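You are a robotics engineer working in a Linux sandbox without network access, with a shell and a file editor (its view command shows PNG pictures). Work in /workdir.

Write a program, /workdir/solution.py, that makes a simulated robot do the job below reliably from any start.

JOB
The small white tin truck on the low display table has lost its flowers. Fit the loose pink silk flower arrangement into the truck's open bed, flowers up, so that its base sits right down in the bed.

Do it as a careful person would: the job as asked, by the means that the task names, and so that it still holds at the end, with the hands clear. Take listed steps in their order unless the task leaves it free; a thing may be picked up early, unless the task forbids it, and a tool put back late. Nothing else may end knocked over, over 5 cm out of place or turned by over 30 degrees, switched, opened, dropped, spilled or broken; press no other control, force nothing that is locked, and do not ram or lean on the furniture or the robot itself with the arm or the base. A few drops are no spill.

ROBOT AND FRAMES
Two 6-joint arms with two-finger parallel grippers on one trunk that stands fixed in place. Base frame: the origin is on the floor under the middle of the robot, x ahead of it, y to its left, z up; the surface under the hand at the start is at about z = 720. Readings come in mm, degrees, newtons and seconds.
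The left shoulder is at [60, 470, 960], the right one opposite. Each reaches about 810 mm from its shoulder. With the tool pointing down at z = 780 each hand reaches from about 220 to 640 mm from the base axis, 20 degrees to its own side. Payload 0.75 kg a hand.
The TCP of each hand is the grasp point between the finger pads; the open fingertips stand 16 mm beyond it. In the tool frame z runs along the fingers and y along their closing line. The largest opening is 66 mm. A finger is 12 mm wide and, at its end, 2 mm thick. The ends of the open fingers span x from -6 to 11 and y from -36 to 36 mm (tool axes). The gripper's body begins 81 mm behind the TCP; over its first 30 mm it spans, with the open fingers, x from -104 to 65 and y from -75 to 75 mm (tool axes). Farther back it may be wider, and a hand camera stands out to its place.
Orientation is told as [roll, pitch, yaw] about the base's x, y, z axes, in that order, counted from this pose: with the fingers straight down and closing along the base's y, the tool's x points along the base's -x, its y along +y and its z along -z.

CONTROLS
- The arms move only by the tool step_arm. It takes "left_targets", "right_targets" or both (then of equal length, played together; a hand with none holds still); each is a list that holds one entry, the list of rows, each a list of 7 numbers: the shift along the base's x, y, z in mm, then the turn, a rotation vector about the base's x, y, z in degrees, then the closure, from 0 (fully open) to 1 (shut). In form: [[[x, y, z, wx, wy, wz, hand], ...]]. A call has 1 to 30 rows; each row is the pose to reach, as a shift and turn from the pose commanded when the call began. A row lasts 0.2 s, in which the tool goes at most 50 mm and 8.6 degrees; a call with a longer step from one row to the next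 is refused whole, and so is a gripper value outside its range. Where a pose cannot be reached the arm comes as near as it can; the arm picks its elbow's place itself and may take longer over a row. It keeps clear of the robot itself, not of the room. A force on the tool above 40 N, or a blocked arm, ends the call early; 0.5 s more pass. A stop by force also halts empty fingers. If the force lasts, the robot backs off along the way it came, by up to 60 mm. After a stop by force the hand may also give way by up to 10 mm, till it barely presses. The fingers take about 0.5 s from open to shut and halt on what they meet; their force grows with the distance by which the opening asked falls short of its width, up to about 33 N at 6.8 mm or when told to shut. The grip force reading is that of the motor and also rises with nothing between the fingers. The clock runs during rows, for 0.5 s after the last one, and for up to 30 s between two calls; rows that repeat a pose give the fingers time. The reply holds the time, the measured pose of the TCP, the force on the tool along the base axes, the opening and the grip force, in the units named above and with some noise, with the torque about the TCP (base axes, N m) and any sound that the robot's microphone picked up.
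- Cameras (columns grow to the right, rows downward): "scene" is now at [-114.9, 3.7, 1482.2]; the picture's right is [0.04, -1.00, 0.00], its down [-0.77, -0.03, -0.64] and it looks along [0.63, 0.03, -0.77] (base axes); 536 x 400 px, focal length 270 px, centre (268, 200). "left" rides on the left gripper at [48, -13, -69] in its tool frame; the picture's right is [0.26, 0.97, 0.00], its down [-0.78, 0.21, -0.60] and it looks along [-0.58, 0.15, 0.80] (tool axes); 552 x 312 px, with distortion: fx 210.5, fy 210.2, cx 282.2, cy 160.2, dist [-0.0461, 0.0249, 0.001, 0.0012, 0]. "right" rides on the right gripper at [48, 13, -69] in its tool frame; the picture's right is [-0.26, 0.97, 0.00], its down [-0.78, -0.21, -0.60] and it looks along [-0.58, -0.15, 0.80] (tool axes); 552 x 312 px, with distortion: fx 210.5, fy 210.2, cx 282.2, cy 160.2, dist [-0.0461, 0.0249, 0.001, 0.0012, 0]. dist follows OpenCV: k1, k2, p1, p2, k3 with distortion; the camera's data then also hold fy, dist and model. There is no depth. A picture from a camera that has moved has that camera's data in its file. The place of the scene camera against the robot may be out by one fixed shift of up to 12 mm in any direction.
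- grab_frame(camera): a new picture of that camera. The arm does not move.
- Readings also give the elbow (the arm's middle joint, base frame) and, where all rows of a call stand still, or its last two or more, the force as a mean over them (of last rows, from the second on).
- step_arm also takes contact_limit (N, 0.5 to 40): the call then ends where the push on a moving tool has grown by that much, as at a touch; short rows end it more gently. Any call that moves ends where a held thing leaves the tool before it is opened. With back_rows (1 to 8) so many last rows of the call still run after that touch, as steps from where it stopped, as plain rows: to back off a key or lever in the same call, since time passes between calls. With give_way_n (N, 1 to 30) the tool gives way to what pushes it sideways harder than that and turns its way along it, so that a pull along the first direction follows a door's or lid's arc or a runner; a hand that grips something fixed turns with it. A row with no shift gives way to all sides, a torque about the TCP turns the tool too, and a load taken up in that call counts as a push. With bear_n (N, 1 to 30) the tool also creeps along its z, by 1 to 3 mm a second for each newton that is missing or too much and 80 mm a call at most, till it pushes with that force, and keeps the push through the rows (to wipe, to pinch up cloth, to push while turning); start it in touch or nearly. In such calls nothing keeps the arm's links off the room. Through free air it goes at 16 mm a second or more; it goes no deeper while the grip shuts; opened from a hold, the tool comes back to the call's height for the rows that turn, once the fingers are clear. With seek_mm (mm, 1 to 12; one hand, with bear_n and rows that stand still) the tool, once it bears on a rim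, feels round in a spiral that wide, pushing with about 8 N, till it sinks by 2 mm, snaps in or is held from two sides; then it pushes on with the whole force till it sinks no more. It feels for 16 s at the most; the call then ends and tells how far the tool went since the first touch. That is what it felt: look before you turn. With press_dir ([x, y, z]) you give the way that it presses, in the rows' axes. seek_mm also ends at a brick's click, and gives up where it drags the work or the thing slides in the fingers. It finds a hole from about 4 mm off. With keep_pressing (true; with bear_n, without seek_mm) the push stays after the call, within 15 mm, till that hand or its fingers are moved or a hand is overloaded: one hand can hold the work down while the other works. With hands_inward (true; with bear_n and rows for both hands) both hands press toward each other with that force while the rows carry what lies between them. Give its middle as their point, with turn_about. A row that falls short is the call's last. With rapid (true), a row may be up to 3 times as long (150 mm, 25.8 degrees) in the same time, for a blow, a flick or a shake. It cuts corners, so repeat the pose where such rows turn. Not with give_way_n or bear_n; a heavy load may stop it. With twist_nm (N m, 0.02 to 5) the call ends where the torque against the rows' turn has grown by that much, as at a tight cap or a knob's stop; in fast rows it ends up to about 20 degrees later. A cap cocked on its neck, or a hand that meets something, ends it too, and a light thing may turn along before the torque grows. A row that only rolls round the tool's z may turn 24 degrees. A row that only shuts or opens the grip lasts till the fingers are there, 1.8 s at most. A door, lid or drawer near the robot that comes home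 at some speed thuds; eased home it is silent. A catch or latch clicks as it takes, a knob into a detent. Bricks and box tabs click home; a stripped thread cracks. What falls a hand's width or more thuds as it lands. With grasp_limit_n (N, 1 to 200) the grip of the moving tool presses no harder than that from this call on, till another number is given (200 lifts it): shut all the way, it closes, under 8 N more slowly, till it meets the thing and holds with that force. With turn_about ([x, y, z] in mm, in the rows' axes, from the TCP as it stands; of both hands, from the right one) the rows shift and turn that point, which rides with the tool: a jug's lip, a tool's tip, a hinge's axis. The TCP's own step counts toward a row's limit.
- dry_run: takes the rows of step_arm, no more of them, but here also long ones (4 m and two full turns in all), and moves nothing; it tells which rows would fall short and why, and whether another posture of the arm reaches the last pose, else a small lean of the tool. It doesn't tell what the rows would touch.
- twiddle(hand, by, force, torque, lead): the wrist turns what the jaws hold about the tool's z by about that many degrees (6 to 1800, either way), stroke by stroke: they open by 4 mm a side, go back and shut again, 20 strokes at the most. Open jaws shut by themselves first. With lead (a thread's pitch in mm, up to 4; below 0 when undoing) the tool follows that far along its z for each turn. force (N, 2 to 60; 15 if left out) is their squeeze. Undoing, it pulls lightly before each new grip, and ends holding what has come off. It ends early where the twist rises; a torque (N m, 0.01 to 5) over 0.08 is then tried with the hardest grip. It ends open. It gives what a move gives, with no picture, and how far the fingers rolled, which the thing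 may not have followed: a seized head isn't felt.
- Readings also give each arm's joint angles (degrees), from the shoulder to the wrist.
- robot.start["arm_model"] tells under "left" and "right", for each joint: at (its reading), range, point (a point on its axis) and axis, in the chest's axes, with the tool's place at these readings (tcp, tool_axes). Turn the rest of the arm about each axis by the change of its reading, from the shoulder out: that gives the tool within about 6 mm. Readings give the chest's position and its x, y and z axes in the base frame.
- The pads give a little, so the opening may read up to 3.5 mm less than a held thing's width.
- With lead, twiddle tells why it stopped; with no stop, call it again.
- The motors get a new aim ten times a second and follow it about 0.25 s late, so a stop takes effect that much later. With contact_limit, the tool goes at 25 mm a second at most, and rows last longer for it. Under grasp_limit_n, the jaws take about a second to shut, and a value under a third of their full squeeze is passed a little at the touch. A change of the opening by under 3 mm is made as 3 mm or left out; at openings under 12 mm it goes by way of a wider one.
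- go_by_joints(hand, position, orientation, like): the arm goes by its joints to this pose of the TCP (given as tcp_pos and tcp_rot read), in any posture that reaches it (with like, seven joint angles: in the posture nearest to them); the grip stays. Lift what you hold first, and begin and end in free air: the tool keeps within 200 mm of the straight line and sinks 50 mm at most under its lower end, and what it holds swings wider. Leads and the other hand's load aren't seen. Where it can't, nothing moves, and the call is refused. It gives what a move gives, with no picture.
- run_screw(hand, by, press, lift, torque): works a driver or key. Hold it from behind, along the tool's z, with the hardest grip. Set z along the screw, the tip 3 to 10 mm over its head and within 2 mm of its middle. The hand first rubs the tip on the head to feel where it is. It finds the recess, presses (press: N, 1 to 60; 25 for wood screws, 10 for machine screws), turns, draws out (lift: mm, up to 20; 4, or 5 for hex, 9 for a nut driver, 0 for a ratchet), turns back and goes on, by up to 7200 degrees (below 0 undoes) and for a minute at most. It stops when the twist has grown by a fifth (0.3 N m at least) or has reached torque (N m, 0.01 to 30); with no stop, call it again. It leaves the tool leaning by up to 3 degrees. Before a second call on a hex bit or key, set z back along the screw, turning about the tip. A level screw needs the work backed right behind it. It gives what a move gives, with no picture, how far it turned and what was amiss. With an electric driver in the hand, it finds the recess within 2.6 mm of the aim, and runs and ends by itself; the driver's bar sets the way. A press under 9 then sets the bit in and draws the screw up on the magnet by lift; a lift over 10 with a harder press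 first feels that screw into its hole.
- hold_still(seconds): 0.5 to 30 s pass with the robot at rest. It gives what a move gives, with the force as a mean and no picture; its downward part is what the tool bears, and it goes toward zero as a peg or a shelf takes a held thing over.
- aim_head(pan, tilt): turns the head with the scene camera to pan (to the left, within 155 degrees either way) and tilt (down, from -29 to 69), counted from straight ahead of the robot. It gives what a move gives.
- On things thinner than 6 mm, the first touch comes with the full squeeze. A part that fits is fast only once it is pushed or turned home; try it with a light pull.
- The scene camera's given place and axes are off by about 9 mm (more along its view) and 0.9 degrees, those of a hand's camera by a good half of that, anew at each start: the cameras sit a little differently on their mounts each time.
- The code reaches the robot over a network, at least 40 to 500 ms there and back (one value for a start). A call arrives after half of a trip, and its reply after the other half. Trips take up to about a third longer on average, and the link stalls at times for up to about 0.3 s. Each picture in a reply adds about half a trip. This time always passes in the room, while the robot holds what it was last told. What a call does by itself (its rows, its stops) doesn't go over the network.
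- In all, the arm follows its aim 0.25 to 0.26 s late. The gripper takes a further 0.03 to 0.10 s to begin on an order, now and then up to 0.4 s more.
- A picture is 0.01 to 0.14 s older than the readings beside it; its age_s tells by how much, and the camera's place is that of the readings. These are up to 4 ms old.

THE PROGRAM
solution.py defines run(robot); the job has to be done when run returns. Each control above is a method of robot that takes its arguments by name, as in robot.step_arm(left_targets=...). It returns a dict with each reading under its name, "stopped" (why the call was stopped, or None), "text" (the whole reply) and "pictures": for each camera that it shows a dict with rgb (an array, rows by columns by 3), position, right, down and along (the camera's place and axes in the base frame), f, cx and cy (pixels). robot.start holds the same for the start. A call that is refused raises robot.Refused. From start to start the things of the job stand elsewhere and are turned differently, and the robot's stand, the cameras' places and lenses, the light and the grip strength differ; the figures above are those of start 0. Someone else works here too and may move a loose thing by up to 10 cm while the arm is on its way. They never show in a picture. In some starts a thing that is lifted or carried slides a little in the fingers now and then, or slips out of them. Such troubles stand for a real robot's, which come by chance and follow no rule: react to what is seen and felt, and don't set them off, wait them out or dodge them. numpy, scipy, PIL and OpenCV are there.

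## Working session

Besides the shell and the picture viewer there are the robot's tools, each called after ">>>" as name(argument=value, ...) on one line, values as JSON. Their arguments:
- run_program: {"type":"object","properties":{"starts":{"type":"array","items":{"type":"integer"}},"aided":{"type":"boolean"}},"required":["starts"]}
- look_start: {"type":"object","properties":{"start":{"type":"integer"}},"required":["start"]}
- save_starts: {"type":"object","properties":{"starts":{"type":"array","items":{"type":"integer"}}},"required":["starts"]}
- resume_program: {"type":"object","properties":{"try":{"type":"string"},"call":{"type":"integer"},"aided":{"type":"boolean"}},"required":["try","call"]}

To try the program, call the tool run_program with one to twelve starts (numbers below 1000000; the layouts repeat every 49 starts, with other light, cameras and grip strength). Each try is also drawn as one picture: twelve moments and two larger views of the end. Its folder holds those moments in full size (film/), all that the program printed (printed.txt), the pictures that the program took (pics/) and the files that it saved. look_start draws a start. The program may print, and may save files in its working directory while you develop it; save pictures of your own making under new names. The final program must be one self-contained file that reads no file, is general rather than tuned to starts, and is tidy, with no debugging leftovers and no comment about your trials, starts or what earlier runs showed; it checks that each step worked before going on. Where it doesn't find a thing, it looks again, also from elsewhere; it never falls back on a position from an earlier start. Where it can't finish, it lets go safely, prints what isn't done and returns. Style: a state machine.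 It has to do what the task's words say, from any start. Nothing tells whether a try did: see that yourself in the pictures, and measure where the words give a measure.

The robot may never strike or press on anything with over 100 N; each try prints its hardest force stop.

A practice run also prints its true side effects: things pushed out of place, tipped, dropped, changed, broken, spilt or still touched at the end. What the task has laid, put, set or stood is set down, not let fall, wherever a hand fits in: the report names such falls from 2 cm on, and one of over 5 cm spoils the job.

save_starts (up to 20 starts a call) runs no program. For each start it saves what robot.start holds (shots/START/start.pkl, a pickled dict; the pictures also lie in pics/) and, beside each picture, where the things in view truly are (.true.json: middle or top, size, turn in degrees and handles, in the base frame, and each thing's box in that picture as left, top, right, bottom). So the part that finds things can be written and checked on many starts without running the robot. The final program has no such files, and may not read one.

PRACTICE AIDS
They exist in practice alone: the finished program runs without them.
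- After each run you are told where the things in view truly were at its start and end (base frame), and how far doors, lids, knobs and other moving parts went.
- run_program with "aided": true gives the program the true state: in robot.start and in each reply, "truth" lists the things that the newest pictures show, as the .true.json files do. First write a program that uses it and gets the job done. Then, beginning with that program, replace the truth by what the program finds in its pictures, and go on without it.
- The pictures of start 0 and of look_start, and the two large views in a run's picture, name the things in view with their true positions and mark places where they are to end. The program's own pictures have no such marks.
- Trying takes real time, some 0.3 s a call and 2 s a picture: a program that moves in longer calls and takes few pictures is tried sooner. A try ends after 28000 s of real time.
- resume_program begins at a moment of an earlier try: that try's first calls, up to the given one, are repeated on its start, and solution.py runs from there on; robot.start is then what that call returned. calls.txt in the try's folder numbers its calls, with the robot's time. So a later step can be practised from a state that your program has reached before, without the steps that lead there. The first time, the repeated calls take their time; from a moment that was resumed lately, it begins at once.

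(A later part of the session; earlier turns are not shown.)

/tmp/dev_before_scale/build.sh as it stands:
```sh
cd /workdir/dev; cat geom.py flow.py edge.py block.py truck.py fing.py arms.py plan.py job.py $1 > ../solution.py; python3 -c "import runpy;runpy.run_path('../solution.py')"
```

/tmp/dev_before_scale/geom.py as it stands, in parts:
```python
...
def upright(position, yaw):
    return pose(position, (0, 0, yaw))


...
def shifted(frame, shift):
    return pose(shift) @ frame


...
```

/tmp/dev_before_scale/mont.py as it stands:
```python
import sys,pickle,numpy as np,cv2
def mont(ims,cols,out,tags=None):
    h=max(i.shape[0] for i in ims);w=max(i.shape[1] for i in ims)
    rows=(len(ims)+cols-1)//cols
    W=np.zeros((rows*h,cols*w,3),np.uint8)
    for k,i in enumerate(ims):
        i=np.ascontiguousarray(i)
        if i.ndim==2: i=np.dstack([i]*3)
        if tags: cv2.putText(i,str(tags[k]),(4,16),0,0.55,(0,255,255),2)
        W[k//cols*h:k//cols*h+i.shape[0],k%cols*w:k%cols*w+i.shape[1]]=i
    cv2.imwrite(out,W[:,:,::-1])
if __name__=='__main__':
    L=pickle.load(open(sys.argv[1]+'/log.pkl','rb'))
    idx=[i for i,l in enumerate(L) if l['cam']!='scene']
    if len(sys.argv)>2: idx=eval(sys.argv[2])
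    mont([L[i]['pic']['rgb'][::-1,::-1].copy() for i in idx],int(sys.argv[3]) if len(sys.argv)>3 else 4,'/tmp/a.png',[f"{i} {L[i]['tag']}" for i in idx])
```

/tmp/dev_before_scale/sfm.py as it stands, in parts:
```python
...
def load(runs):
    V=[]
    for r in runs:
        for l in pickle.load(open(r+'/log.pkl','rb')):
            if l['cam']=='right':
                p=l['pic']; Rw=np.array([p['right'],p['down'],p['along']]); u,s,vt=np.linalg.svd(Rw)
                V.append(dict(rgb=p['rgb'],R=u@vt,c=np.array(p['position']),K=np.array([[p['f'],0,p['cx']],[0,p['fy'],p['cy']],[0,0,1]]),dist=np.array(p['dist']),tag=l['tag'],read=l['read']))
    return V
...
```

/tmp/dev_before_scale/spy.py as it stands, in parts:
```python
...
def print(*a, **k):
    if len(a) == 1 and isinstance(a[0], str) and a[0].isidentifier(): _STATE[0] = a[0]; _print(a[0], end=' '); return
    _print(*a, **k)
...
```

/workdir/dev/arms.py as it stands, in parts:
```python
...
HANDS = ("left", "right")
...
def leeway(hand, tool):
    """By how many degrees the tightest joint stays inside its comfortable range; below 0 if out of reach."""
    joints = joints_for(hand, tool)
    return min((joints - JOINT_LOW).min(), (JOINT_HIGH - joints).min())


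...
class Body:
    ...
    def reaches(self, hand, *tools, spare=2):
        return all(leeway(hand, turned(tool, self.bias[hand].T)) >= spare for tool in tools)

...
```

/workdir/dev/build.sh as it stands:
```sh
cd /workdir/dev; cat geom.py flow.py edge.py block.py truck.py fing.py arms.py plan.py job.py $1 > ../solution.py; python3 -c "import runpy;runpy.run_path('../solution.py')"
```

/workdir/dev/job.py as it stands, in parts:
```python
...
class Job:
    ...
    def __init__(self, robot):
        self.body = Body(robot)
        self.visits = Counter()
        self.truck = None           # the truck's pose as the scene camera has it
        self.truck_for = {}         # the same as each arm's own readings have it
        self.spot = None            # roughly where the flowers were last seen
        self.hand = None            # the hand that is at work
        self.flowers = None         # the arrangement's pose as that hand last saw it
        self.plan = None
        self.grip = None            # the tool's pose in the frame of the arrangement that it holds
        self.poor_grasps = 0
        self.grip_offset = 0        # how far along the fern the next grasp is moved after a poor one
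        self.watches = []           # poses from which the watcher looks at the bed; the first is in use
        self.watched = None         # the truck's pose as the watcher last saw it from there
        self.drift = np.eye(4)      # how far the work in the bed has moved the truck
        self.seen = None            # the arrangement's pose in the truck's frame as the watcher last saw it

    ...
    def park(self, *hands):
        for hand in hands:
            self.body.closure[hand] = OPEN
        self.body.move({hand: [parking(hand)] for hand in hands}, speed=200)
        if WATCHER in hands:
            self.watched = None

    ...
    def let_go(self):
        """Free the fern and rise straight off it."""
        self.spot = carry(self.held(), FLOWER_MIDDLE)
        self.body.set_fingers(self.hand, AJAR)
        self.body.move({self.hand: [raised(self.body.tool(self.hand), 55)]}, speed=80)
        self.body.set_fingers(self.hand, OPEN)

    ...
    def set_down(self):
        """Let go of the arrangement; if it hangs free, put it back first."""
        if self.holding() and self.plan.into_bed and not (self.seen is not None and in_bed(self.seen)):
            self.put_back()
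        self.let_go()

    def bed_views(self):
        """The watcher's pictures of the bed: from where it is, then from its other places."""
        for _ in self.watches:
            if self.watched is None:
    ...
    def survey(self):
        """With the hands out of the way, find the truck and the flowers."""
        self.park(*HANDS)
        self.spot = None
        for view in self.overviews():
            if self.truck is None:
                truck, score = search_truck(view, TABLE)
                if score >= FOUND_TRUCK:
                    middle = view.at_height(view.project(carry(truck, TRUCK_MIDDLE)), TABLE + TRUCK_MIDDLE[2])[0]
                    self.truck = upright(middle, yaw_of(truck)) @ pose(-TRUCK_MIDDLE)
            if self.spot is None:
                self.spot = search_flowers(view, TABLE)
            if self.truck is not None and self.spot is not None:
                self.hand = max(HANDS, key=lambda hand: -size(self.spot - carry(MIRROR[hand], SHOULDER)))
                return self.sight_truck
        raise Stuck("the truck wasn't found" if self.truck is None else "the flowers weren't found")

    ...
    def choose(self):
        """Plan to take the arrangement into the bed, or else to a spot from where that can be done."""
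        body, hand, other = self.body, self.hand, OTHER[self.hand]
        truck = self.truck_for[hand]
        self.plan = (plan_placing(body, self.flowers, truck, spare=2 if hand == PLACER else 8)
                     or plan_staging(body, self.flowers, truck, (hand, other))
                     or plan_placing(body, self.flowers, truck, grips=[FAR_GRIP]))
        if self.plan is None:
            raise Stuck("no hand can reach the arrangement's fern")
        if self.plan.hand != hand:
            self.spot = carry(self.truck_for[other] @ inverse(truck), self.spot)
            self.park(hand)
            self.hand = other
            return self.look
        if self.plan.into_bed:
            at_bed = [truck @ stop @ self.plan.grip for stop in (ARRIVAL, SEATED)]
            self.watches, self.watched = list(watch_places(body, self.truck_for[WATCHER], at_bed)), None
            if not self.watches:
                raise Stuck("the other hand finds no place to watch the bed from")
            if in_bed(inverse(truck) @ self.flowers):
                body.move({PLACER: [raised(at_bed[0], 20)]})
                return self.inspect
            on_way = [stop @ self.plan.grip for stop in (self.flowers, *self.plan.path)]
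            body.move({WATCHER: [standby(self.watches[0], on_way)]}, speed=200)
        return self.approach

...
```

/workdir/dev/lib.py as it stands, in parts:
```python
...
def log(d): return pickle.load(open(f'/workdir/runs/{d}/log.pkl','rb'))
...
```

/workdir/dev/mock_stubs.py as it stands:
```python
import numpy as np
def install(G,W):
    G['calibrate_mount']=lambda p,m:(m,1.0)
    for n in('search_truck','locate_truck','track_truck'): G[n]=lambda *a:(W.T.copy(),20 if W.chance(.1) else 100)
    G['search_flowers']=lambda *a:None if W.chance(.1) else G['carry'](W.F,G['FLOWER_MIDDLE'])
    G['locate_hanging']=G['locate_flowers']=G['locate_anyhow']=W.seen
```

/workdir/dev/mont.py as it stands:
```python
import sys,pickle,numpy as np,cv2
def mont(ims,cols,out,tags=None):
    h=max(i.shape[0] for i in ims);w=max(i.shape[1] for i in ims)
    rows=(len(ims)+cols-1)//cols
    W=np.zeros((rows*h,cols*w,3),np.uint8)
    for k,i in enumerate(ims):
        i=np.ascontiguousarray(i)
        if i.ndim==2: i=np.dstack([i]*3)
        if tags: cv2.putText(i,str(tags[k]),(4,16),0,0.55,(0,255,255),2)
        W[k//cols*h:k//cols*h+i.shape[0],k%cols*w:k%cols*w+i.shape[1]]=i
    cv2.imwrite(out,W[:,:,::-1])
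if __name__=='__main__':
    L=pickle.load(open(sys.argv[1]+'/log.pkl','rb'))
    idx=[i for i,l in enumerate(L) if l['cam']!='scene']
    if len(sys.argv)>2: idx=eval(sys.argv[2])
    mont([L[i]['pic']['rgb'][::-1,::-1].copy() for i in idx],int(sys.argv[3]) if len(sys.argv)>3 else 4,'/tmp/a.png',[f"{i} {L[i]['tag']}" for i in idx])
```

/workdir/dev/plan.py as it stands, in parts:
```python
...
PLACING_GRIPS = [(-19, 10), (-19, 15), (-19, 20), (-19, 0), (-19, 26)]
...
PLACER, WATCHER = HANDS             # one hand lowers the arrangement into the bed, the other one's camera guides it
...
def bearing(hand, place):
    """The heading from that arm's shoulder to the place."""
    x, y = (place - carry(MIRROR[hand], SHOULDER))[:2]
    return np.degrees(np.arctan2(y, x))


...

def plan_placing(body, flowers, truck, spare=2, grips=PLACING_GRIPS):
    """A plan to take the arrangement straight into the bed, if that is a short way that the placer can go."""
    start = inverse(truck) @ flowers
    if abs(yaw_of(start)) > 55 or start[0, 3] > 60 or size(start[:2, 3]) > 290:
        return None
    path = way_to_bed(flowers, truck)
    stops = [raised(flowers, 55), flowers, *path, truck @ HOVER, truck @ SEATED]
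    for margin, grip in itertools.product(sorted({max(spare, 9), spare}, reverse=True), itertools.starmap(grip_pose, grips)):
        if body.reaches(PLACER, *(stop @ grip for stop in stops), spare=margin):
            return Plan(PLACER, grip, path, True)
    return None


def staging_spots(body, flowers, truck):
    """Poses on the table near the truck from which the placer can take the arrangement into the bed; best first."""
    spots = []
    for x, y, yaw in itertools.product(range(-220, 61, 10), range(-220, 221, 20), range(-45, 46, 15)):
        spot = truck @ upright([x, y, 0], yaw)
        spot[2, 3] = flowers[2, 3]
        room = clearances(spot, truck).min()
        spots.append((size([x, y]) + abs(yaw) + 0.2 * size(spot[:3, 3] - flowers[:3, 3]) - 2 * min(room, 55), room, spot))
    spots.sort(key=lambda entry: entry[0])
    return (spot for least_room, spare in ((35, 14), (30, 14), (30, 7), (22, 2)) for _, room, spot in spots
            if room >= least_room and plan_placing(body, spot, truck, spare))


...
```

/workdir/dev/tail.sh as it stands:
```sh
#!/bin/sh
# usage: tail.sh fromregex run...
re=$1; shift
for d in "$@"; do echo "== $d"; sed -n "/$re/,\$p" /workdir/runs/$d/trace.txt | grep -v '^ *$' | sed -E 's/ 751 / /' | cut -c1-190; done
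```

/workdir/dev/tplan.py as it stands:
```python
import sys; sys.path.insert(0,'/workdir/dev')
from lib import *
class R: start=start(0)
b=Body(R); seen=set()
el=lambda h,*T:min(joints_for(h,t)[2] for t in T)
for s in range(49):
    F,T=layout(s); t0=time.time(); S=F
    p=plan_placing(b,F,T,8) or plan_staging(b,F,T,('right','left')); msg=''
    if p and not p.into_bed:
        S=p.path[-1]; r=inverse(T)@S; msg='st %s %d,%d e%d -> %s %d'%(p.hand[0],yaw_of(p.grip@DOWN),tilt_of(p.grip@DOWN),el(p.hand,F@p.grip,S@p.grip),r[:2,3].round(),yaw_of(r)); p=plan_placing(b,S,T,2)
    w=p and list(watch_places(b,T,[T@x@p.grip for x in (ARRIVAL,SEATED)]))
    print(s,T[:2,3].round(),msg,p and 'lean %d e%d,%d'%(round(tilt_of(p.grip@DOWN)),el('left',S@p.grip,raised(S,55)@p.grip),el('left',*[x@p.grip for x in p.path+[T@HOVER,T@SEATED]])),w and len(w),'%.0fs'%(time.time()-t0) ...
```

```bash
cd /workdir/dev; python3 - <<'E'
s=open('plan.py').read()
s=s.replace("def plan_placing(body, flowers, truck, spare=2, grips=PLACING_GRIPS):","def plan_placing(body, flowers, truck, grips=PLACING_GRIPS):")
s=s.replace('''    for margin, grip in itertools.product(sorted({max(spare, 9), spare}, reverse=True), itertools.starmap(grip_pose, grips)):
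        if body.reaches(PLACER, *(stop @ grip for stop in stops), spare=margin):''','''    for spare, grip in itertools.product((9, 2), itertools.starmap(grip_pose, grips)):
        if body.reaches(PLACER, *(stop @ grip for stop in stops), spare=spare):''')
s=s.replace('''    return (spot for least_room, spare in ((35, 14), (30, 14), (30, 7), (22, 2)) for _, room, spot in spots
            if room >= least_room and plan_placing(body, spot, truck, spare))
''','''    for least_room, margin in ((35, 28), (30, 22), (30, 12), (22, 0)):
        for _, room, spot in spots:
            beyond = shifted(spot, upright(np.zeros(3), bearing(PLACER, spot[:3, 3]))[:3, 0] * margin)
            if room >= least_room and plan_placing(body, beyond, truck) and plan_placing(body, spot, truck):
                yield spot
''')
open('plan.py','w').write(s)
s=open('job.py').read()
s=s.replace('''        self.plan = (plan_placing(body, self.flowers, truck, spare=2 if hand == PLACER else 8)
''','''        bound_to_stage = hand != PLACER and self.plan is not None
        self.plan = (not bound_to_stage and plan_placing(body, self.flowers, truck)
''')
s=s.replace('''        self.let_go()
        return self.look

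    def lift''','''        self.let_go()
        self.plan = None
        return self.look

    def lift''')
s=s.replace('''        self.park(*HANDS)
        self.spot = None
''','''        self.park(*HANDS)
        self.spot = self.plan = None
''')
s=s.replace("        self.plan = None\n        self.grip","        self.plan = None            # the move that is yet to be made with the arrangement\n        self.grip")
open('job.py','w').write(s)
s=open('tplan.py').read().replace("plan_placing(b,F,T,8)","plan_placing(b,F,T)").replace("plan_placing(b,S,T,2)","plan_placing(b,S,T)")
open('tplan.py','w').write(s)
E
python3 tplan.py
```

```text
0 [467.  50.] st r 161,0 e94 -> [-140. -160.] -15 lean 20 e47,36 5 1s
1 [417.  50.] st r -19,9 e98 -> [-110. -160.] -15 lean 20 e50,41 5 1s
2 [517. 100.] st r -19,9 e75 -> [-110. -180.] -15 lean 20 e45,34 5 1s
3 [467.  50.] st r 161,0 e96 -> [-140. -160.] -15 lean 20 e47,36 5 1s
4 [467.  50.] st r -19,9 e95 -> [-140. -160.] -15 lean 20 e47,36 5 1s
5 [467. 100.] st r 161,0 e55 -> [-100. -180.] -15 lean 15 e45,34 5 1s
6 [517.  50.] st r -19,9 e44 -> [-140. -160.] -29 lean 20 e44,33 5 1s
7 [517.   0.] st r -19,9 e83 -> [-200.  -40.] 0 lean 26 e74,43 5 1s
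8 [417.  50.] st r -19,9 e77 -> [-110. -160.] -15 lean 20 e50,41 5 1s
9 [517.  50.] st r -19,9 e83 -> [-140. -160.] -29 lean 20 e44,33 5 1s
10 [467.   0.] st r 161,0 e97 -> [-140. -140.] -45 lean 20 e44,33 5 1s
11 [467. 100.] st r -19,9 e69 -> [-130. -180.] 0 lean 20 e49,39 5 0s
12 [467. 100.] st r -19,9 e82 -> [-100. -180.] -15 lean 15 e45,34 5 1s
13 [467.  50.] st r 161,0 e96 -> [-140. -160.] -15 lean 20 e47,36 5 1s
14 [467.   0.] st r 161,0 e90 -> [-140. -140.] -45 lean 20 e44,33 5 2s
15 [417.  50.] st r 161,0 e85 -> [-110. -160.] -15 lean 20 e50,41 5 1s
16 [467. 100.] st r -19,9 e91 -> [-130. -180.] 0 lean 20 e49,39 5 0s
17 [517.   0.] st r -19,9 e58 -> [-200.  -40.] 0 lean 26 e74,43 5 1s
18 [417.  50.] st r -19,9 e82 -> [-110. -160.] -15 lean 20 e50,41 5 1s
19 [517. 100.] st r 161,0 e66 -> [-110. -180.] -15 lean 20 e45,34 5 0s
20 [467. 100.] st r -19,9 e91 -> [-130. -180.] 0 lean 20 e49,39 5 0s
21 [467.  50.] st r -19,9 e76 -> [-140. -160.] -14 lean 20 e47,36 5 1s
22 [467.  50.] st r -19,9 e91 -> [-140. -160.] -15 lean 20 e47,36 5 1s
23 [467. 100.] st r -19,9 e91 -> [-130. -180.] 0 lean 20 e49,39 5 0s
24 [517.  50.] st r -19,9 e78 -> [-140. -160.] -29 lean 20 e44,33 5 1s
25 [417.  50.] st r -19,9 e98 -> [-110. -160.] -15 lean 20 e50,41 5 1s
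26 [467.   0.] st r 161,0 e90 -> [-140. -140.] -45 lean 20 e44,33 5 2s
27 [467. 100.] st r -19,9 e91 -> [-130. -180.] 0 lean 20 e49,39 5 0s
28 [417.  50.] st r 161,0 e98 -> [-110. -160.] -15 lean 20 e50,41 5 1s
29 [467. 100.] st r -19,9 e91 -> [-130. -180.] 0 lean 20 e49,39 5 0s
30 [467.  50.] st r -19,9 e70 -> [-140. -160.] -15 lean 20 e47,36 5 1s
31 [467.  50.] st r 161,0 e96 -> [-140. -160.] -15 lean 20 e47,36 5 1s
32 [517. 100.] st r -19,9 e75 -> [-110. -180.] -15 lean 20 e45,34 5 1s
33 [467.  50.] st r -19,9 e95 -> [-140. -160.] -15 lean 20 e47,36 5 1s
34 [467.   0.] st r -19,9 e93 -> [-140. -140.] -45 lean 20 e44,33 5 1s
35 [417.   0.] st r -19,9 e100 -> [-110. -160.] -45 lean 26 e51,42 5 7s
36 [467.  50.] st r -19,9 e95 -> [-140. -160.] -15 lean 20 e47,36 5 1s
37 [467.  50.] st r -19,9 e90 -> [-140. -160.] -15 lean 20 e47,36 5 1s
38 [467.  50.] st r -19,9 e95 -> [-140. -160.] -15 lean 20 e47,36 5 1s
39 [467.  50.] st r -19,9 e66 -> [-140. -160.] -15 lean 20 e47,36 5 1s
40 [517.  50.] st r 161,0 e84 -> [-140. -160.] -30 lean 20 e44,33 5 1s
41 [467.  50.] st r -19,9 e95 -> [-140. -160.] -15 lean 20 e47,36 5 1s
42 [467.  50.] st r 161,0 e53 -> [-140. -160.] -15 lean 20 e47,36 5 1s
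43 [517.  50.] st r -19,9 e77 -> [-140. -160.] -29 lean 20 e44,33 5 1s
44 [467.   0.] st r 161,0 e97 -> [-140. -140.] -45 lean 20 e44,33 5 1s
45 [467.  50.] st r 161,0 e94 -> [-140. -160.] -15 lean 20 e47,36 5 1s
46 [517. 100.] st r -19,9 e75 -> [-110. -180.] -15 lean 20 e45,34 5 1s
47 [260. 401.]  lean 10 e93,87 4 0s
48 [517.  50.] st r -19,9 e83 -> [-140. -160.] -29 lean 20 e44,33 5 1s
```

```bash
cd /workdir/dev; sh build.sh spy.py; python3 mock.py 0 12 1
```

```text
{'survey': 13, 'sight_truck': 13, 'look': 36, 'choose': 36, 'approach': 38, 'grasp': 38, 'stage': 12, 'lift': 14, 'carry_over': 12, 'align': 12, 'enter': 14, 'tip_in': 14, 'lean': 13, 'wedge': 13, 'lower': 12, 'inspect': 24, 'finish': 12, 'recover': 3, 'press': 10}
```

>>> run_program(starts=[116,120,121,122,123,124,126,127,128,129,130,131], aided=true)

```text
start 116: the program ran to its end; ended at 137 s after 75 calls; force stops 0; side effects: none; picture: runs/044_start116/film.png
truly, at the start (base frame, mm): small silk flower arrangement middle [352.0, -155.0, 793.0], turned -82.0 degrees; third top-shelf truck bed top [417.0, 50.0, 751.0], turned 0.0 degrees; third top-shelf truck rear wheels middle [408.0, 50.0, 747.0], turned to 0.0 degrees (shut 0.0, open 360.0); small tin truck middle [505.0, 50.0, 804.0], turned 0.0 degrees; boxwood sprig middle [697.0, -227.0, 740.0], turned 0.0 degrees
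truly, at the end (base frame, mm): small silk flower arrangement middle [418.0, 60.0, 825.0], turned -3.0 degrees; third top-shelf truck bed top [417.0, 60.0, 751.0], turned -3.0 degrees; navy ceramic pumpkin middle [528.0, 468.0, 814.0], turned -93.0 degrees; candle lid middle [734.0, 330.0, 1059.0], turned -92.0 degrees; jar candle middle [734.0, 330.0, 1004.0], turned -92.0 degrees; third top-shelf truck rear wheels middle [408.0, 61.0, 747.0], turned to 2.0 degrees (shut 0.0, open 360.0)
truly, parts that move: third top-shelf truck rear wheels turns from 0 (shut) to 360 (open) degrees: 0 at the start, 0 to 21.3 on the way, 2 at the end; third top-shelf truck front wheels turns from 0 (shut) to 360 (open) degrees: 0 at the start, 0 to 27.7 on the way, 8.3 at the end
look3 choose3 align2 enter2 finish1

start 120: the program ran to its end; ended at 128 s after 67 calls; force stops 0; side effects: none; picture: runs/044_start120/film.png
truly, at the start (base frame, mm): small silk flower arrangement middle [401.0, -128.0, 793.0], turned -9.0 degrees; third top-shelf truck bed top [467.0, 50.0, 751.0], turned 0.0 degrees; third top-shelf truck rear wheels middle [458.0, 50.0, 747.0], turned to 0.0 degrees (shut 0.0, open 360.0); small tin truck middle [555.0, 50.0, 804.0], turned 0.0 degrees
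truly, at the end (base frame, mm): small silk flower arrangement middle [474.0, 52.0, 825.0], turned 0.0 degrees; navy ceramic pumpkin middle [578.0, 468.0, 814.0], turned -93.0 degrees
truly, parts that move: third top-shelf truck rear wheels turns from 0 (shut) to 360 (open) degrees: 0 at the start, -4.8 to 10.1 on the way, 9.7 at the end; third top-shelf truck front wheels turns from 0 (shut) to 360 (open) degrees: 0 at the start, -2.6 to 12.8 on the way, 12.4 at the end
survey2 sight_truck2 look3 choose3 recover1 finish1

start 121: the program ran to its end; ended at 245 s after 132 calls; force stops 0; side effects: none; picture: runs/044_start121/film.png
truly, at the start (base frame, mm): small silk flower arrangement middle [354.0, -78.0, 793.0], turned 24.0 degrees; third top-shelf truck bed top [467.0, 100.0, 751.0], turned 0.0 degrees; third top-shelf truck rear wheels middle [458.0, 100.0, 747.0], turned to 0.0 degrees (shut 0.0, open 360.0); small tin truck middle [555.0, 100.0, 804.0], turned 0.0 degrees; navy ceramic pumpkin middle [578.0, 518.0, 814.0], turned -93.0 degrees
truly, at the end (base frame, mm): small silk flower arrangement middle [472.0, 113.0, 825.0], turned -2.0 degrees; navy ceramic pumpkin middle [578.0, 518.0, 814.0], turned -93.0 degrees; third top-shelf truck rear wheels middle [461.0, 114.0, 747.0], turned to 9.2 degrees (shut 0.0, open 360.0)
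truly, parts that move: third top-shelf truck rear wheels turns from 0 (shut) to 360 (open) degrees: 0 at the start, -4.3 to 21.3 on the way, 9.2 at the end; third top-shelf truck front wheels turns from 0 (shut) to 360 (open) degrees: 0 at the start, 0 to 29.2 on the way, 17.2 at the end
survey3 sight_truck3 look7 choose7 approach4 grasp4 lift3 carry_over3 recover2 finish1

start 122: the program ran to its end; ended at 184 s after 87 calls; force stops 1, the hardest at 40 N; side effects: none; picture: runs/044_start122/film.png
truly, at the start (base frame, mm): small silk flower arrangement middle [422.0, -181.0, 793.0], turned -66.0 degrees; third top-shelf truck bed top [517.0, 50.0, 751.0], turned 0.0 degrees; small tin truck middle [605.0, 50.0, 804.0], turned 0.0 degrees; third top-shelf truck front wheels middle [695.0, 50.0, 747.0], turned to 0.0 degrees (shut 0.0, open 360.0)
truly, at the end (base frame, mm): small silk flower arrangement middle [525.0, 59.0, 825.0], turned -2.0 degrees; navy ceramic pumpkin middle [628.0, 468.0, 814.0], turned -93.0 degrees
truly, parts that move: third top-shelf truck front wheels turns from 0 (shut) to 360 (open) degrees: 0 at the start, -2 to 19.2 on the way, 19.2 at the end; third top-shelf truck rear wheels turns from 0 (shut) to 360 (open) degrees: 0 at the start, -2.3 to 15.4 on the way, 14.7 at the end
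survey2 sight_truck2 look5 choose5 approach3 grasp3 lift2 carry_over2 recover1 finish1

start 123: the program ran to its end; ended at 177 s after 79 calls; force stops 0; side effects: none; picture: runs/044_start123/film.png
truly, at the start (base frame, mm): small silk flower arrangement middle [363.0, -194.0, 793.0], turned -31.0 degrees; third top-shelf truck bed top [417.0, 50.0, 751.0], turned 0.0 degrees; third top-shelf truck rear wheels middle [408.0, 50.0, 747.0], turned to 0.0 degrees (shut 0.0, open 360.0); small tin truck middle [505.0, 50.0, 804.0], turned 0.0 degrees; boxwood sprig middle [697.0, -227.0, 740.0], turned 0.0 degrees; navy ceramic pumpkin middle [528.0, 468.0, 814.0], turned -93.0 degrees
truly, at the end (base frame, mm): small silk flower arrangement middle [429.0, 53.0, 825.0], turned -1.0 degrees; third top-shelf truck bed top [427.0, 54.0, 751.0], turned -1.0 degrees; navy ceramic pumpkin middle [528.0, 468.0, 814.0], turned -93.0 degrees; candle lid middle [734.0, 330.0, 1059.0], turned -92.0 degrees; jar candle middle [734.0, 330.0, 1004.0], turned -92.0 degrees
truly, parts that move: third top-shelf truck rear wheels turns from 0 (shut) to 360 (open) degrees: 0 at the start, -5.5 to 23.6 on the way, 23.6 at the end; third top-shelf truck front wheels turns from 0 (shut) to 360 (open) degrees: 0 at the start, -2.6 to 30.9 on the way, 30.9 at the end
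survey2 sight_truck2 look3 choose3 approach3 grasp3 recover1 finish1

start 124: the program ran to its end; ended at 312 s after 187 calls; force stops 0; side effects: posy is still touched; picture: runs/044_start124/film.png
truly, at the start (base frame, mm): small silk flower arrangement middle [433.0, -260.0, 793.0], turned 163.0 degrees; third top-shelf truck bed top [467.0, 0.0, 751.0], turned 0.0 degrees; third top-shelf truck rear wheels middle [458.0, 0.0, 747.0], turned to 0.0 degrees (shut 0.0, open 360.0); small tin truck middle [555.0, 0.0, 804.0], turned 0.0 degrees
truly, at the end (base frame, mm): small silk flower arrangement middle [262.0, -68.0, 783.0], turned -35.0 degrees; third top-shelf truck bed top [467.0, 0.0, 751.0], turned 0.0 degrees; navy ceramic pumpkin middle [578.0, 418.0, 814.0], turned -93.0 degrees
truly, parts that move: third top-shelf truck rear wheels turns from 0 (shut) to 360 (open) degrees: 0 at the start, -0.3 to 0 on the way, -0.3 at the end; third top-shelf truck front wheels turns from 0 (shut) to 360 (open) degrees: 0 at the start, -0.3 to 0 on the way, -0.3 at the end
Not done: the flowers don't sit in the truck's bed, because the step 'look' keeps failing
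survey13 sight_truck13 look15 choose3 recover1

start 126: the program ran to its end; ended at 161 s after 88 calls; force stops 0; side effects: none; picture: runs/044_start126/film.png
truly, at the start (base frame, mm): small silk flower arrangement middle [300.0, -179.0, 793.0], turned -163.0 degrees; third top-shelf truck bed top [417.0, 50.0, 751.0], turned 0.0 degrees; third top-shelf truck rear wheels middle [408.0, 50.0, 747.0], turned to 0.0 degrees (shut 0.0, open 360.0); small tin truck middle [505.0, 50.0, 804.0], turned 0.0 degrees; boxwood sprig middle [697.0, -227.0, 740.0], turned 0.0 degrees
truly, at the end (base frame, mm): small silk flower arrangement middle [434.0, 54.0, 825.0], turned -1.0 degrees; third top-shelf truck bed top [429.0, 54.0, 751.0], turned -1.0 degrees; navy ceramic pumpkin middle [528.0, 468.0, 814.0], turned -93.0 degrees; candle lid middle [734.0, 330.0, 1059.0], turned -92.0 degrees; jar candle middle [734.0, 330.0, 1004.0], turned -92.0 degrees
truly, parts that move: third top-shelf truck rear wheels turns from 0 (shut) to 360 (open) degrees: 0 at the start, -4.5 to 29.7 on the way, 27.5 at the end; third top-shelf truck front wheels turns from 0 (shut) to 360 (open) degrees: 0 at the start, -0.9 to 34.8 on the way, 32.5 at the end
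survey2 sight_truck2 look3 choose3 approach3 grasp3 recover1 finish1

start 127: the program ran to its end; ended at 140 s after 63 calls; force stops 0; side effects: none; picture: runs/044_start127/film.png
truly, at the start (base frame, mm): small silk flower arrangement middle [337.0, -78.0, 793.0], turned 91.0 degrees; third top-shelf truck bed top [467.0, 100.0, 751.0], turned 0.0 degrees; third top-shelf truck rear wheels middle [458.0, 100.0, 747.0], turned to 0.0 degrees (shut 0.0, open 360.0); small tin truck middle [555.0, 100.0, 804.0], turned 0.0 degrees
truly, at the end (base frame, mm): small silk flower arrangement middle [477.0, 103.0, 825.0], turned -1.0 degrees; third top-shelf truck bed top [475.0, 104.0, 751.0], turned -1.0 degrees; navy ceramic pumpkin middle [578.0, 518.0, 814.0], turned -93.0 degrees; third top-shelf truck rear wheels middle [466.0, 104.0, 747.0], turned to 19.2 degrees (shut 0.0, open 360.0)
truly, parts that move: third top-shelf truck rear wheels turns from 0 (shut) to 360 (open) degrees: 0 at the start, -2.8 to 19.2 on the way, 19.2 at the end; third top-shelf truck front wheels turns from 0 (shut) to 360 (open) degrees: 0 at the start, -0.9 to 22.2 on the way, 22.2 at the end
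look3 choose3 finish1

start 128: the program ran to its end; ended at 156 s after 73 calls; force stops 0; side effects: none; picture: runs/044_start128/film.png
truly, at the start (base frame, mm): small silk flower arrangement middle [470.0, -151.0, 793.0], turned -39.0 degrees; third top-shelf truck bed top [467.0, 50.0, 751.0], turned 0.0 degrees; third top-shelf truck rear wheels middle [458.0, 50.0, 747.0], turned to 0.0 degrees (shut 0.0, open 360.0); small tin truck middle [555.0, 50.0, 804.0], turned 0.0 degrees; third top-shelf truck front wheels middle [645.0, 50.0, 747.0], turned to 0.0 degrees (shut 0.0, open 360.0)
truly, at the end (base frame, mm): small silk flower arrangement middle [471.0, 57.0, 825.0], turned -2.0 degrees; navy ceramic pumpkin middle [578.0, 468.0, 814.0], turned -93.0 degrees
truly, parts that move: third top-shelf truck rear wheels turns from 0 (shut) to 360 (open) degrees: 0 at the start, -1.9 to 39.2 on the way, 1.4 at the end; third top-shelf truck front wheels turns from 0 (shut) to 360 (open) degrees: 0 at the start, -1 to 35.8 on the way, 5.6 at the end
look3 choose3 align3 enter3 finish1

start 129: the program ran to its end; ended at 169 s after 88 calls; force stops 0; side effects: none; picture: runs/044_start129/film.png
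truly, at the start (base frame, mm): small silk flower arrangement middle [391.0, -163.0, 793.0], turned 112.0 degrees; third top-shelf truck bed top [467.0, 50.0, 751.0], turned 0.0 degrees; third top-shelf truck rear wheels middle [458.0, 50.0, 747.0], turned to 0.0 degrees (shut 0.0, open 360.0); small tin truck middle [555.0, 50.0, 804.0], turned 0.0 degrees
truly, at the end (base frame, mm): small silk flower arrangement middle [468.0, 48.0, 825.0], turned 1.0 degrees; navy ceramic pumpkin middle [578.0, 468.0, 814.0], turned -93.0 degrees
truly, parts that move: third top-shelf truck rear wheels turns from 0 (shut) to 360 (open) degrees: 0 at the start, -1.8 to 11.6 on the way, 0.7 at the end; third top-shelf truck front wheels turns from 0 (shut) to 360 (open) degrees: 0 at the start, -0.7 to 18 on the way, 7.3 at the end
look3 choose3 approach3 grasp3 enter3 tip_in2 lean2 finish1

start 130: the program ran to its end; ended at 251 s after 122 calls; force stops 0; side effects: none; picture: runs/044_start130/film.png
truly, at the start (base frame, mm): small silk flower arrangement middle [435.0, -92.0, 793.0], turned 36.0 degrees; third top-shelf truck bed top [517.0, 100.0, 751.0], turned 0.0 degrees; small tin truck middle [605.0, 100.0, 804.0], turned 0.0 degrees
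truly, at the end (base frame, mm): small silk flower arrangement middle [528.0, 107.0, 825.0], turned 2.0 degrees; third top-shelf truck bed top [524.0, 107.0, 751.0], turned 2.0 degrees
truly, parts that move: third top-shelf truck rear wheels turns from 0 (shut) to 360 (open) degrees: 0 at the start, -3.4 to 31.2 on the way, 22.7 at the end; third top-shelf truck front wheels turns from 0 (shut) to 360 (open) degrees: 0 at the start, 0 to 40 on the way, 39.3 at the end
look3 choose3 align2 enter6 tip_in5 lean4 wedge4 finish1

start 131: the program ran to its end; ended at 168 s after 68 calls; force stops 0; side effects: none; picture: runs/044_start131/film.png
truly, at the start (base frame, mm): small silk flower arrangement middle [301.0, -156.0, 793.0], turned 154.0 degrees; third top-shelf truck bed top [467.0, 50.0, 751.0], turned 0.0 degrees; third top-shelf truck rear wheels middle [458.0, 50.0, 747.0], turned to 0.0 degrees (shut 0.0, open 360.0); small tin truck middle [555.0, 50.0, 804.0], turned 0.0 degrees; boxwood sprig middle [747.0, -227.0, 740.0], turned 0.0 degrees
truly, at the end (base frame, mm): small silk flower arrangement middle [475.0, 53.0, 825.0], turned -1.0 degrees; navy ceramic pumpkin middle [578.0, 468.0, 814.0], turned -93.0 degrees
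truly, parts that move: third top-shelf truck rear wheels turns from 0 (shut) to 360 (open) degrees: 0 at the start, -1 to 17.4 on the way, 17.3 at the end; third top-shelf truck front wheels turns from 0 (shut) to 360 (open) degrees: 0 at the start, 0 to 21.8 on the way, 21.8 at the end
look3 choose3 finish1
```

```bash
cd /workdir/dev; python3 summ.py 044 | cut -c1-230; sh tail.sh '^survey' 044_start124 | head -20 | cut -c1-150; grep -h -B1 -A3 'left the tool' /workdir/runs/04[1-4]_*/trace.txt | grep -E 'left the tool' | cut -c1-50
```

```text
116 S T l a g8.7 st l l a g8.4 ^ A2 E A3 E t n3 W2(69/0/-1) LOW2(52/0/-4) I1(50/0/-2) P1(29/-1/-0) I1(32/-1/-0) OK B (0, 10, -3)
120 S T l a g8.2 st REC S T l l a g8.2 ^ A2 E t n W3(67/-1/-0) LOW1(64/0/-1) I1(63/-0/-0) P1(33/0/-0) I1(34/0/-0) OK B (4, 2, 0)
121 S T l3 a g8.6 st l l a g8.1 ^ ! REC S T l l a g8.3 ^ ! REC S T l3 l a g8.3 ^ A5 E t n3 W3(64/1/-0) LOW4(48/2/-4) I1(47/1/-3) P1(31/1/-0) I1(30/-1/-0) OK B (3, 14, -2)
122 S T l a g8.4 st l l a g8.4 ^ ! REC S T l l a g8.4 ^ A3!F E t n2 W3(62/1/-1) LOW3(36/-0/-0) I1(33/-0/0) OK B (7, 9, -2)
123 S T l a g8.4 st REC S T l l a g21.4 a g8.4 ^ A2 E t n3 W2(67/-1/-0) LOW3(38/-1/-1) I1(32/-1/0) OK B (10, 4, -1)
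124 S T l a g8.3 st l l a g8.3 ^ ! REC S T l3 S T l3 S T l3 S T l3 S T l3 S T l3 S T l3 S T l3 S T l3 S T l3 S T l3 S T give_up B (0, 0, 0)
126 S T l a g8.3 st REC S T l l a g21.3 a g8.3 ^ A2 E t n3 W2(67/-0/-0) LOW3(47/1/-1) I1(35/0/0) P1(34/-0/0) I1(34/1/-0) OK B (12, 4, -1)
127 S T l a g8.4 st l l a g8.7 ^ A2 E t n2 W3(67/-0/-1) LOW3(41/-0/-2) I1(33/0/-0) OK B (8, 4, -1)
128 S T l a g8.4 st l l a g8.4 ^ A2 E A2 E A2 E t n2 W2(67/0/-0) LOW1(64/0/-1) I1(61/-1/-1) P1(31/0/-0) I1(31/-0/-0) OK B (0, 7, -2)
129 S T l a g21.8 a g8.4 st l l a g8.6 ^ A3 E t n E t n3 W2(72/0/-0) E LOW5(32/-1/-0) I1(32/-0/-0) OK B (0, -2, 1)
130 S T l a g8.4 st l l a g8.4 ^ A4 E t n3 W1(74/0/-1) E t E A4 E t n3 W1(74/0/-0) E t n2 W1(75/1/-0) E t n3 W1(68/-1/0) LOW1(64/0/-2) I1(61/-1/-2) P1(29/-1/0) I1(30/-1/-0) OK B (7, 7, 2)
131 S T l a g8.4 st l l a g8.4 ^ A2 E t n3 W2(69/-0/-1) LOW5(33/-1/0) I1(32/-0/0) OK B (7, 4, -1)
== 044_start124
survey@0 #0s 
sight_truck@6 #1l #2r 
look@15 #3r F10.9 true [-37 -260 0] y163 t0 B[467 0 0] 
choose@18 right False 161 0 
approach@18 #4r H13.9 true [-37 -260 0] y163 t0 B[467 0 0] 
grasp@23 gap 8.3 
stage@30 g8.1> 
look@43 #5r F15.3 true [-143 -142 0] y-42 t0 B[467 0 0] 
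choose@46 left True -19 20 
look@49 #6l F17.2 true [-143 -142 0] y-42 t0 B[467 0 0] 
choose@53 left True -19 20 
approach@56 #7l H12.5 true [-143 -142 0] y-42 t0 B[467 0 0] 
grasp@58 gap 8.3 
lift@63 gap 8.3 
carry_over@64 [STOP: stopped in row 12 (left hand): the held thing left the tool; the commanded pose is now the] 
recover@68 g0.0> 
survey@72 #8s 
sight_truck@75 #9l #10r 
look@83 #11r F4.8 #12r F4.2 #13r F4.6 true [-208 -68 -9] y-35 t73 B[467 0 0] 
stage@49 [STOP: stopped in row 6 (right hand): the
carry_over@131 [STOP: stopped in row 4 (left hand)
lift@80 [STOP: stopped in row 3 (left hand): the h
carry_over@106 [STOP: stopped in row 9 (left hand)
carry_over@73 [STOP: stopped in row 3 (left hand):
carry_over@61 [STOP: stopped in row 5 (left hand):
carry_over@102 [STOP: stopped in row 5 (left hand)
carry_over@69 [STOP: stopped in row 6 (left hand):
carry_over@64 [STOP: stopped in row 12 (left hand)
```

View /workdir/runs/044_start124/film.png

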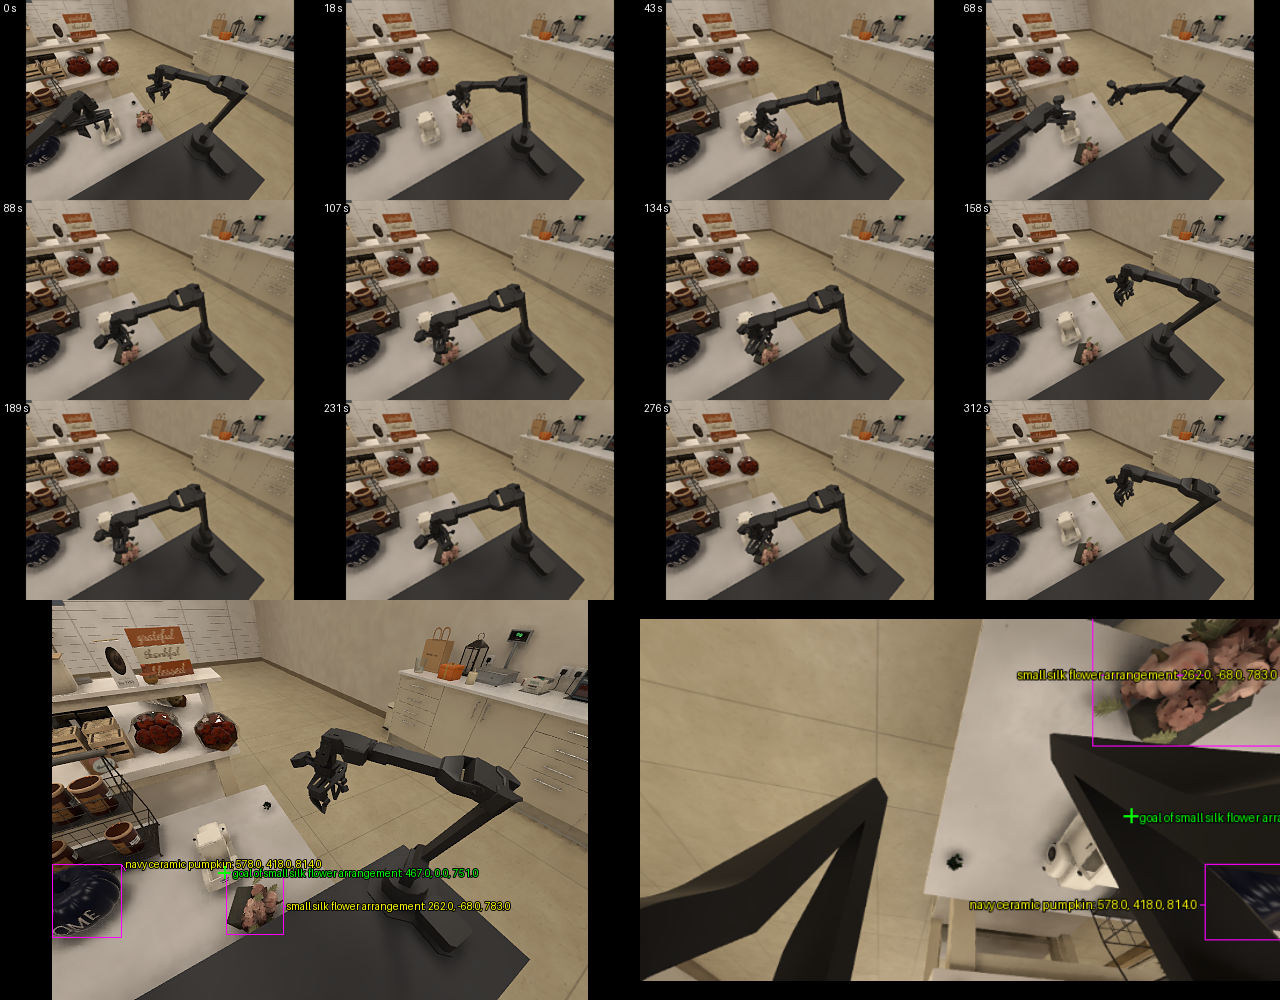

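```bash
cd /workdir/dev; for s in 120 123 126; do grep -A5 '^grasp' /workdir/runs/044_start$s/trace.txt | head -6 | cut -c1-130; done; python3 - <<'E'
from lib import *
for s in (120,123,126):
    M=pickle.load(open(f'/workdir/runs/044_start{s}/moves.pkl','rb'))
    for m in M:
        if m['state']=='stage': print(s,m['hand'],m['ok'],m['gap'],m['start'][:3,3],m['end'][:3,3],m['goals'][-1][:3,3],[round(leeway(m['hand'],g)) for g in m['goals']])
E
```

```text
grasp@22 gap 8.2 
stage@27 
recover@29 g3.0> 
survey@35 #5s 
sight_truck@39 #6l #7r 
look@47 #8r F16.3 true [-140 -155 0] y-21 t0 B[467 50 751 0] 
grasp@31 gap 8.4 
stage@39 
recover@42 g3.6> 
survey@46 #5s 
sight_truck@51 #6l #7r 
look@61 #8r F12.0 true [-109 -161 0] y-11 t0 B[417 50 751 0] 
grasp@24 gap 8.3 
stage@31 
recover@38 g2.9> 
survey@43 #5s 
sight_truck@48 #6l #7r 
look@56 #8r F14.1 true [-115 -152 0] y-4 t0 B[417 50 751 0] 
120 right True 3.0 [ 364.5 -128.6  853.1] [297.7 -99.  873.4] [ 297.1 -100.   869.1] [39, 39, 39, 39, 39, 39]
123 right True 3.6 [ 390.8 -151.3  855.8] [ 278.5 -106.2  873.7] [ 275.7 -106.2  871.8] [36, 38, 40, 41, 42, 42]
126 right True 2.9 [ 342.4 -164.2  853.3] [267.3 -95.5 868.7] [266.8 -94.8 869.3] [46, 44, 43, 42, 42, 42, 42, 43, 44]
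```

```bash
cd /workdir/dev; python3 - <<'E'
from lib import *
from mont import mont
ims=[];tags=[]
for d,idx in (('044_start124',[11,12,13]),('037_start4',[11,12,13])):
    L=log(d)
    print([(i,l['tag'][:2],l['cam'][0]) for i,l in enumerate(L)][8:20])
    for i in idx: ims.append(L[i]['pic']['rgb'][::-1,::-1].copy()); tags.append(f'{d[4:]} {i}'); print(L[i]['truth'].get('F'),L[i]['job']['spot'])
mont(ims,3,'/tmp/a.png',tags)
E
```

```text
[(8, 'su', 's'), (9, 'si', 'l'), (10, 'si', 'r'), (11, 'lo', 'r'), (12, 'lo', 'r'), (13, 'lo', 'r'), (14, 'su', 's'), (15, 'si', 'l'), (16, 'si', 'r'), (17, 'lo', 'r'), (18, 'lo', 'r'), (19, 'lo', 'r')]
{'name': 'small silk flower arrangement', 'centre': [261.0, -68.0, 784.0], 'size': [183.0, 140.0, 146.0], 'yaw': -35.0, 'tilt': 73, 'foot_top_z': [685.0, 882.0]} [246. -60. 810.]
{'name': 'small silk flower arrangement', 'centre': [262.0, -68.0, 784.0], 'size': [183.0, 140.0, 146.0], 'yaw': -35.0, 'tilt': 73, 'foot_top_z': [685.0, 882.0]} [246. -60. 810.]
{'name': 'small silk flower arrangement', 'centre': [262.0, -68.0, 784.0], 'size': [183.0, 140.0, 146.0], 'yaw': -35.0, 'tilt': 73, 'foot_top_z': [685.0, 882.0]} [246. -60. 810.]
[(8, 'lo', 'l'), (9, 'ap', 'l'), (10, 'lo', 'l'), (11, 'lo', 'l'), (12, 'lo', 'l'), (13, 'su', 's'), (14, 'lo', 'r'), (15, 'lo', 'r'), (16, 'lo', 'r'), (17, 'su', 's'), (18, 'lo', 'r'), (19, 'lo', 'r')]
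{'name': 'small silk flower arrangement', 'centre': [264.0, -67.0, 784.0], 'size': [183.0, 140.0, 146.0], 'yaw': -39.0, 'tilt': 72, 'foot_top_z': [685.0, 882.0]} [401.8  16.6 819.8]
{'name': 'small silk flower arrangement', 'centre': [264.0, -67.0, 784.0], 'size': [183.0, 140.0, 146.0], 'yaw': -39.0, 'tilt': 72, 'foot_top_z': [685.0, 882.0]} [401.8  16.6 819.8]
{'name': 'small silk flower arrangement', 'centre': [264.0, -67.0, 784.0], 'size': [183.0, 140.0, 146.0], 'yaw': -39.0, 'tilt': 72, 'foot_top_z': [685.0, 882.0]} None
```

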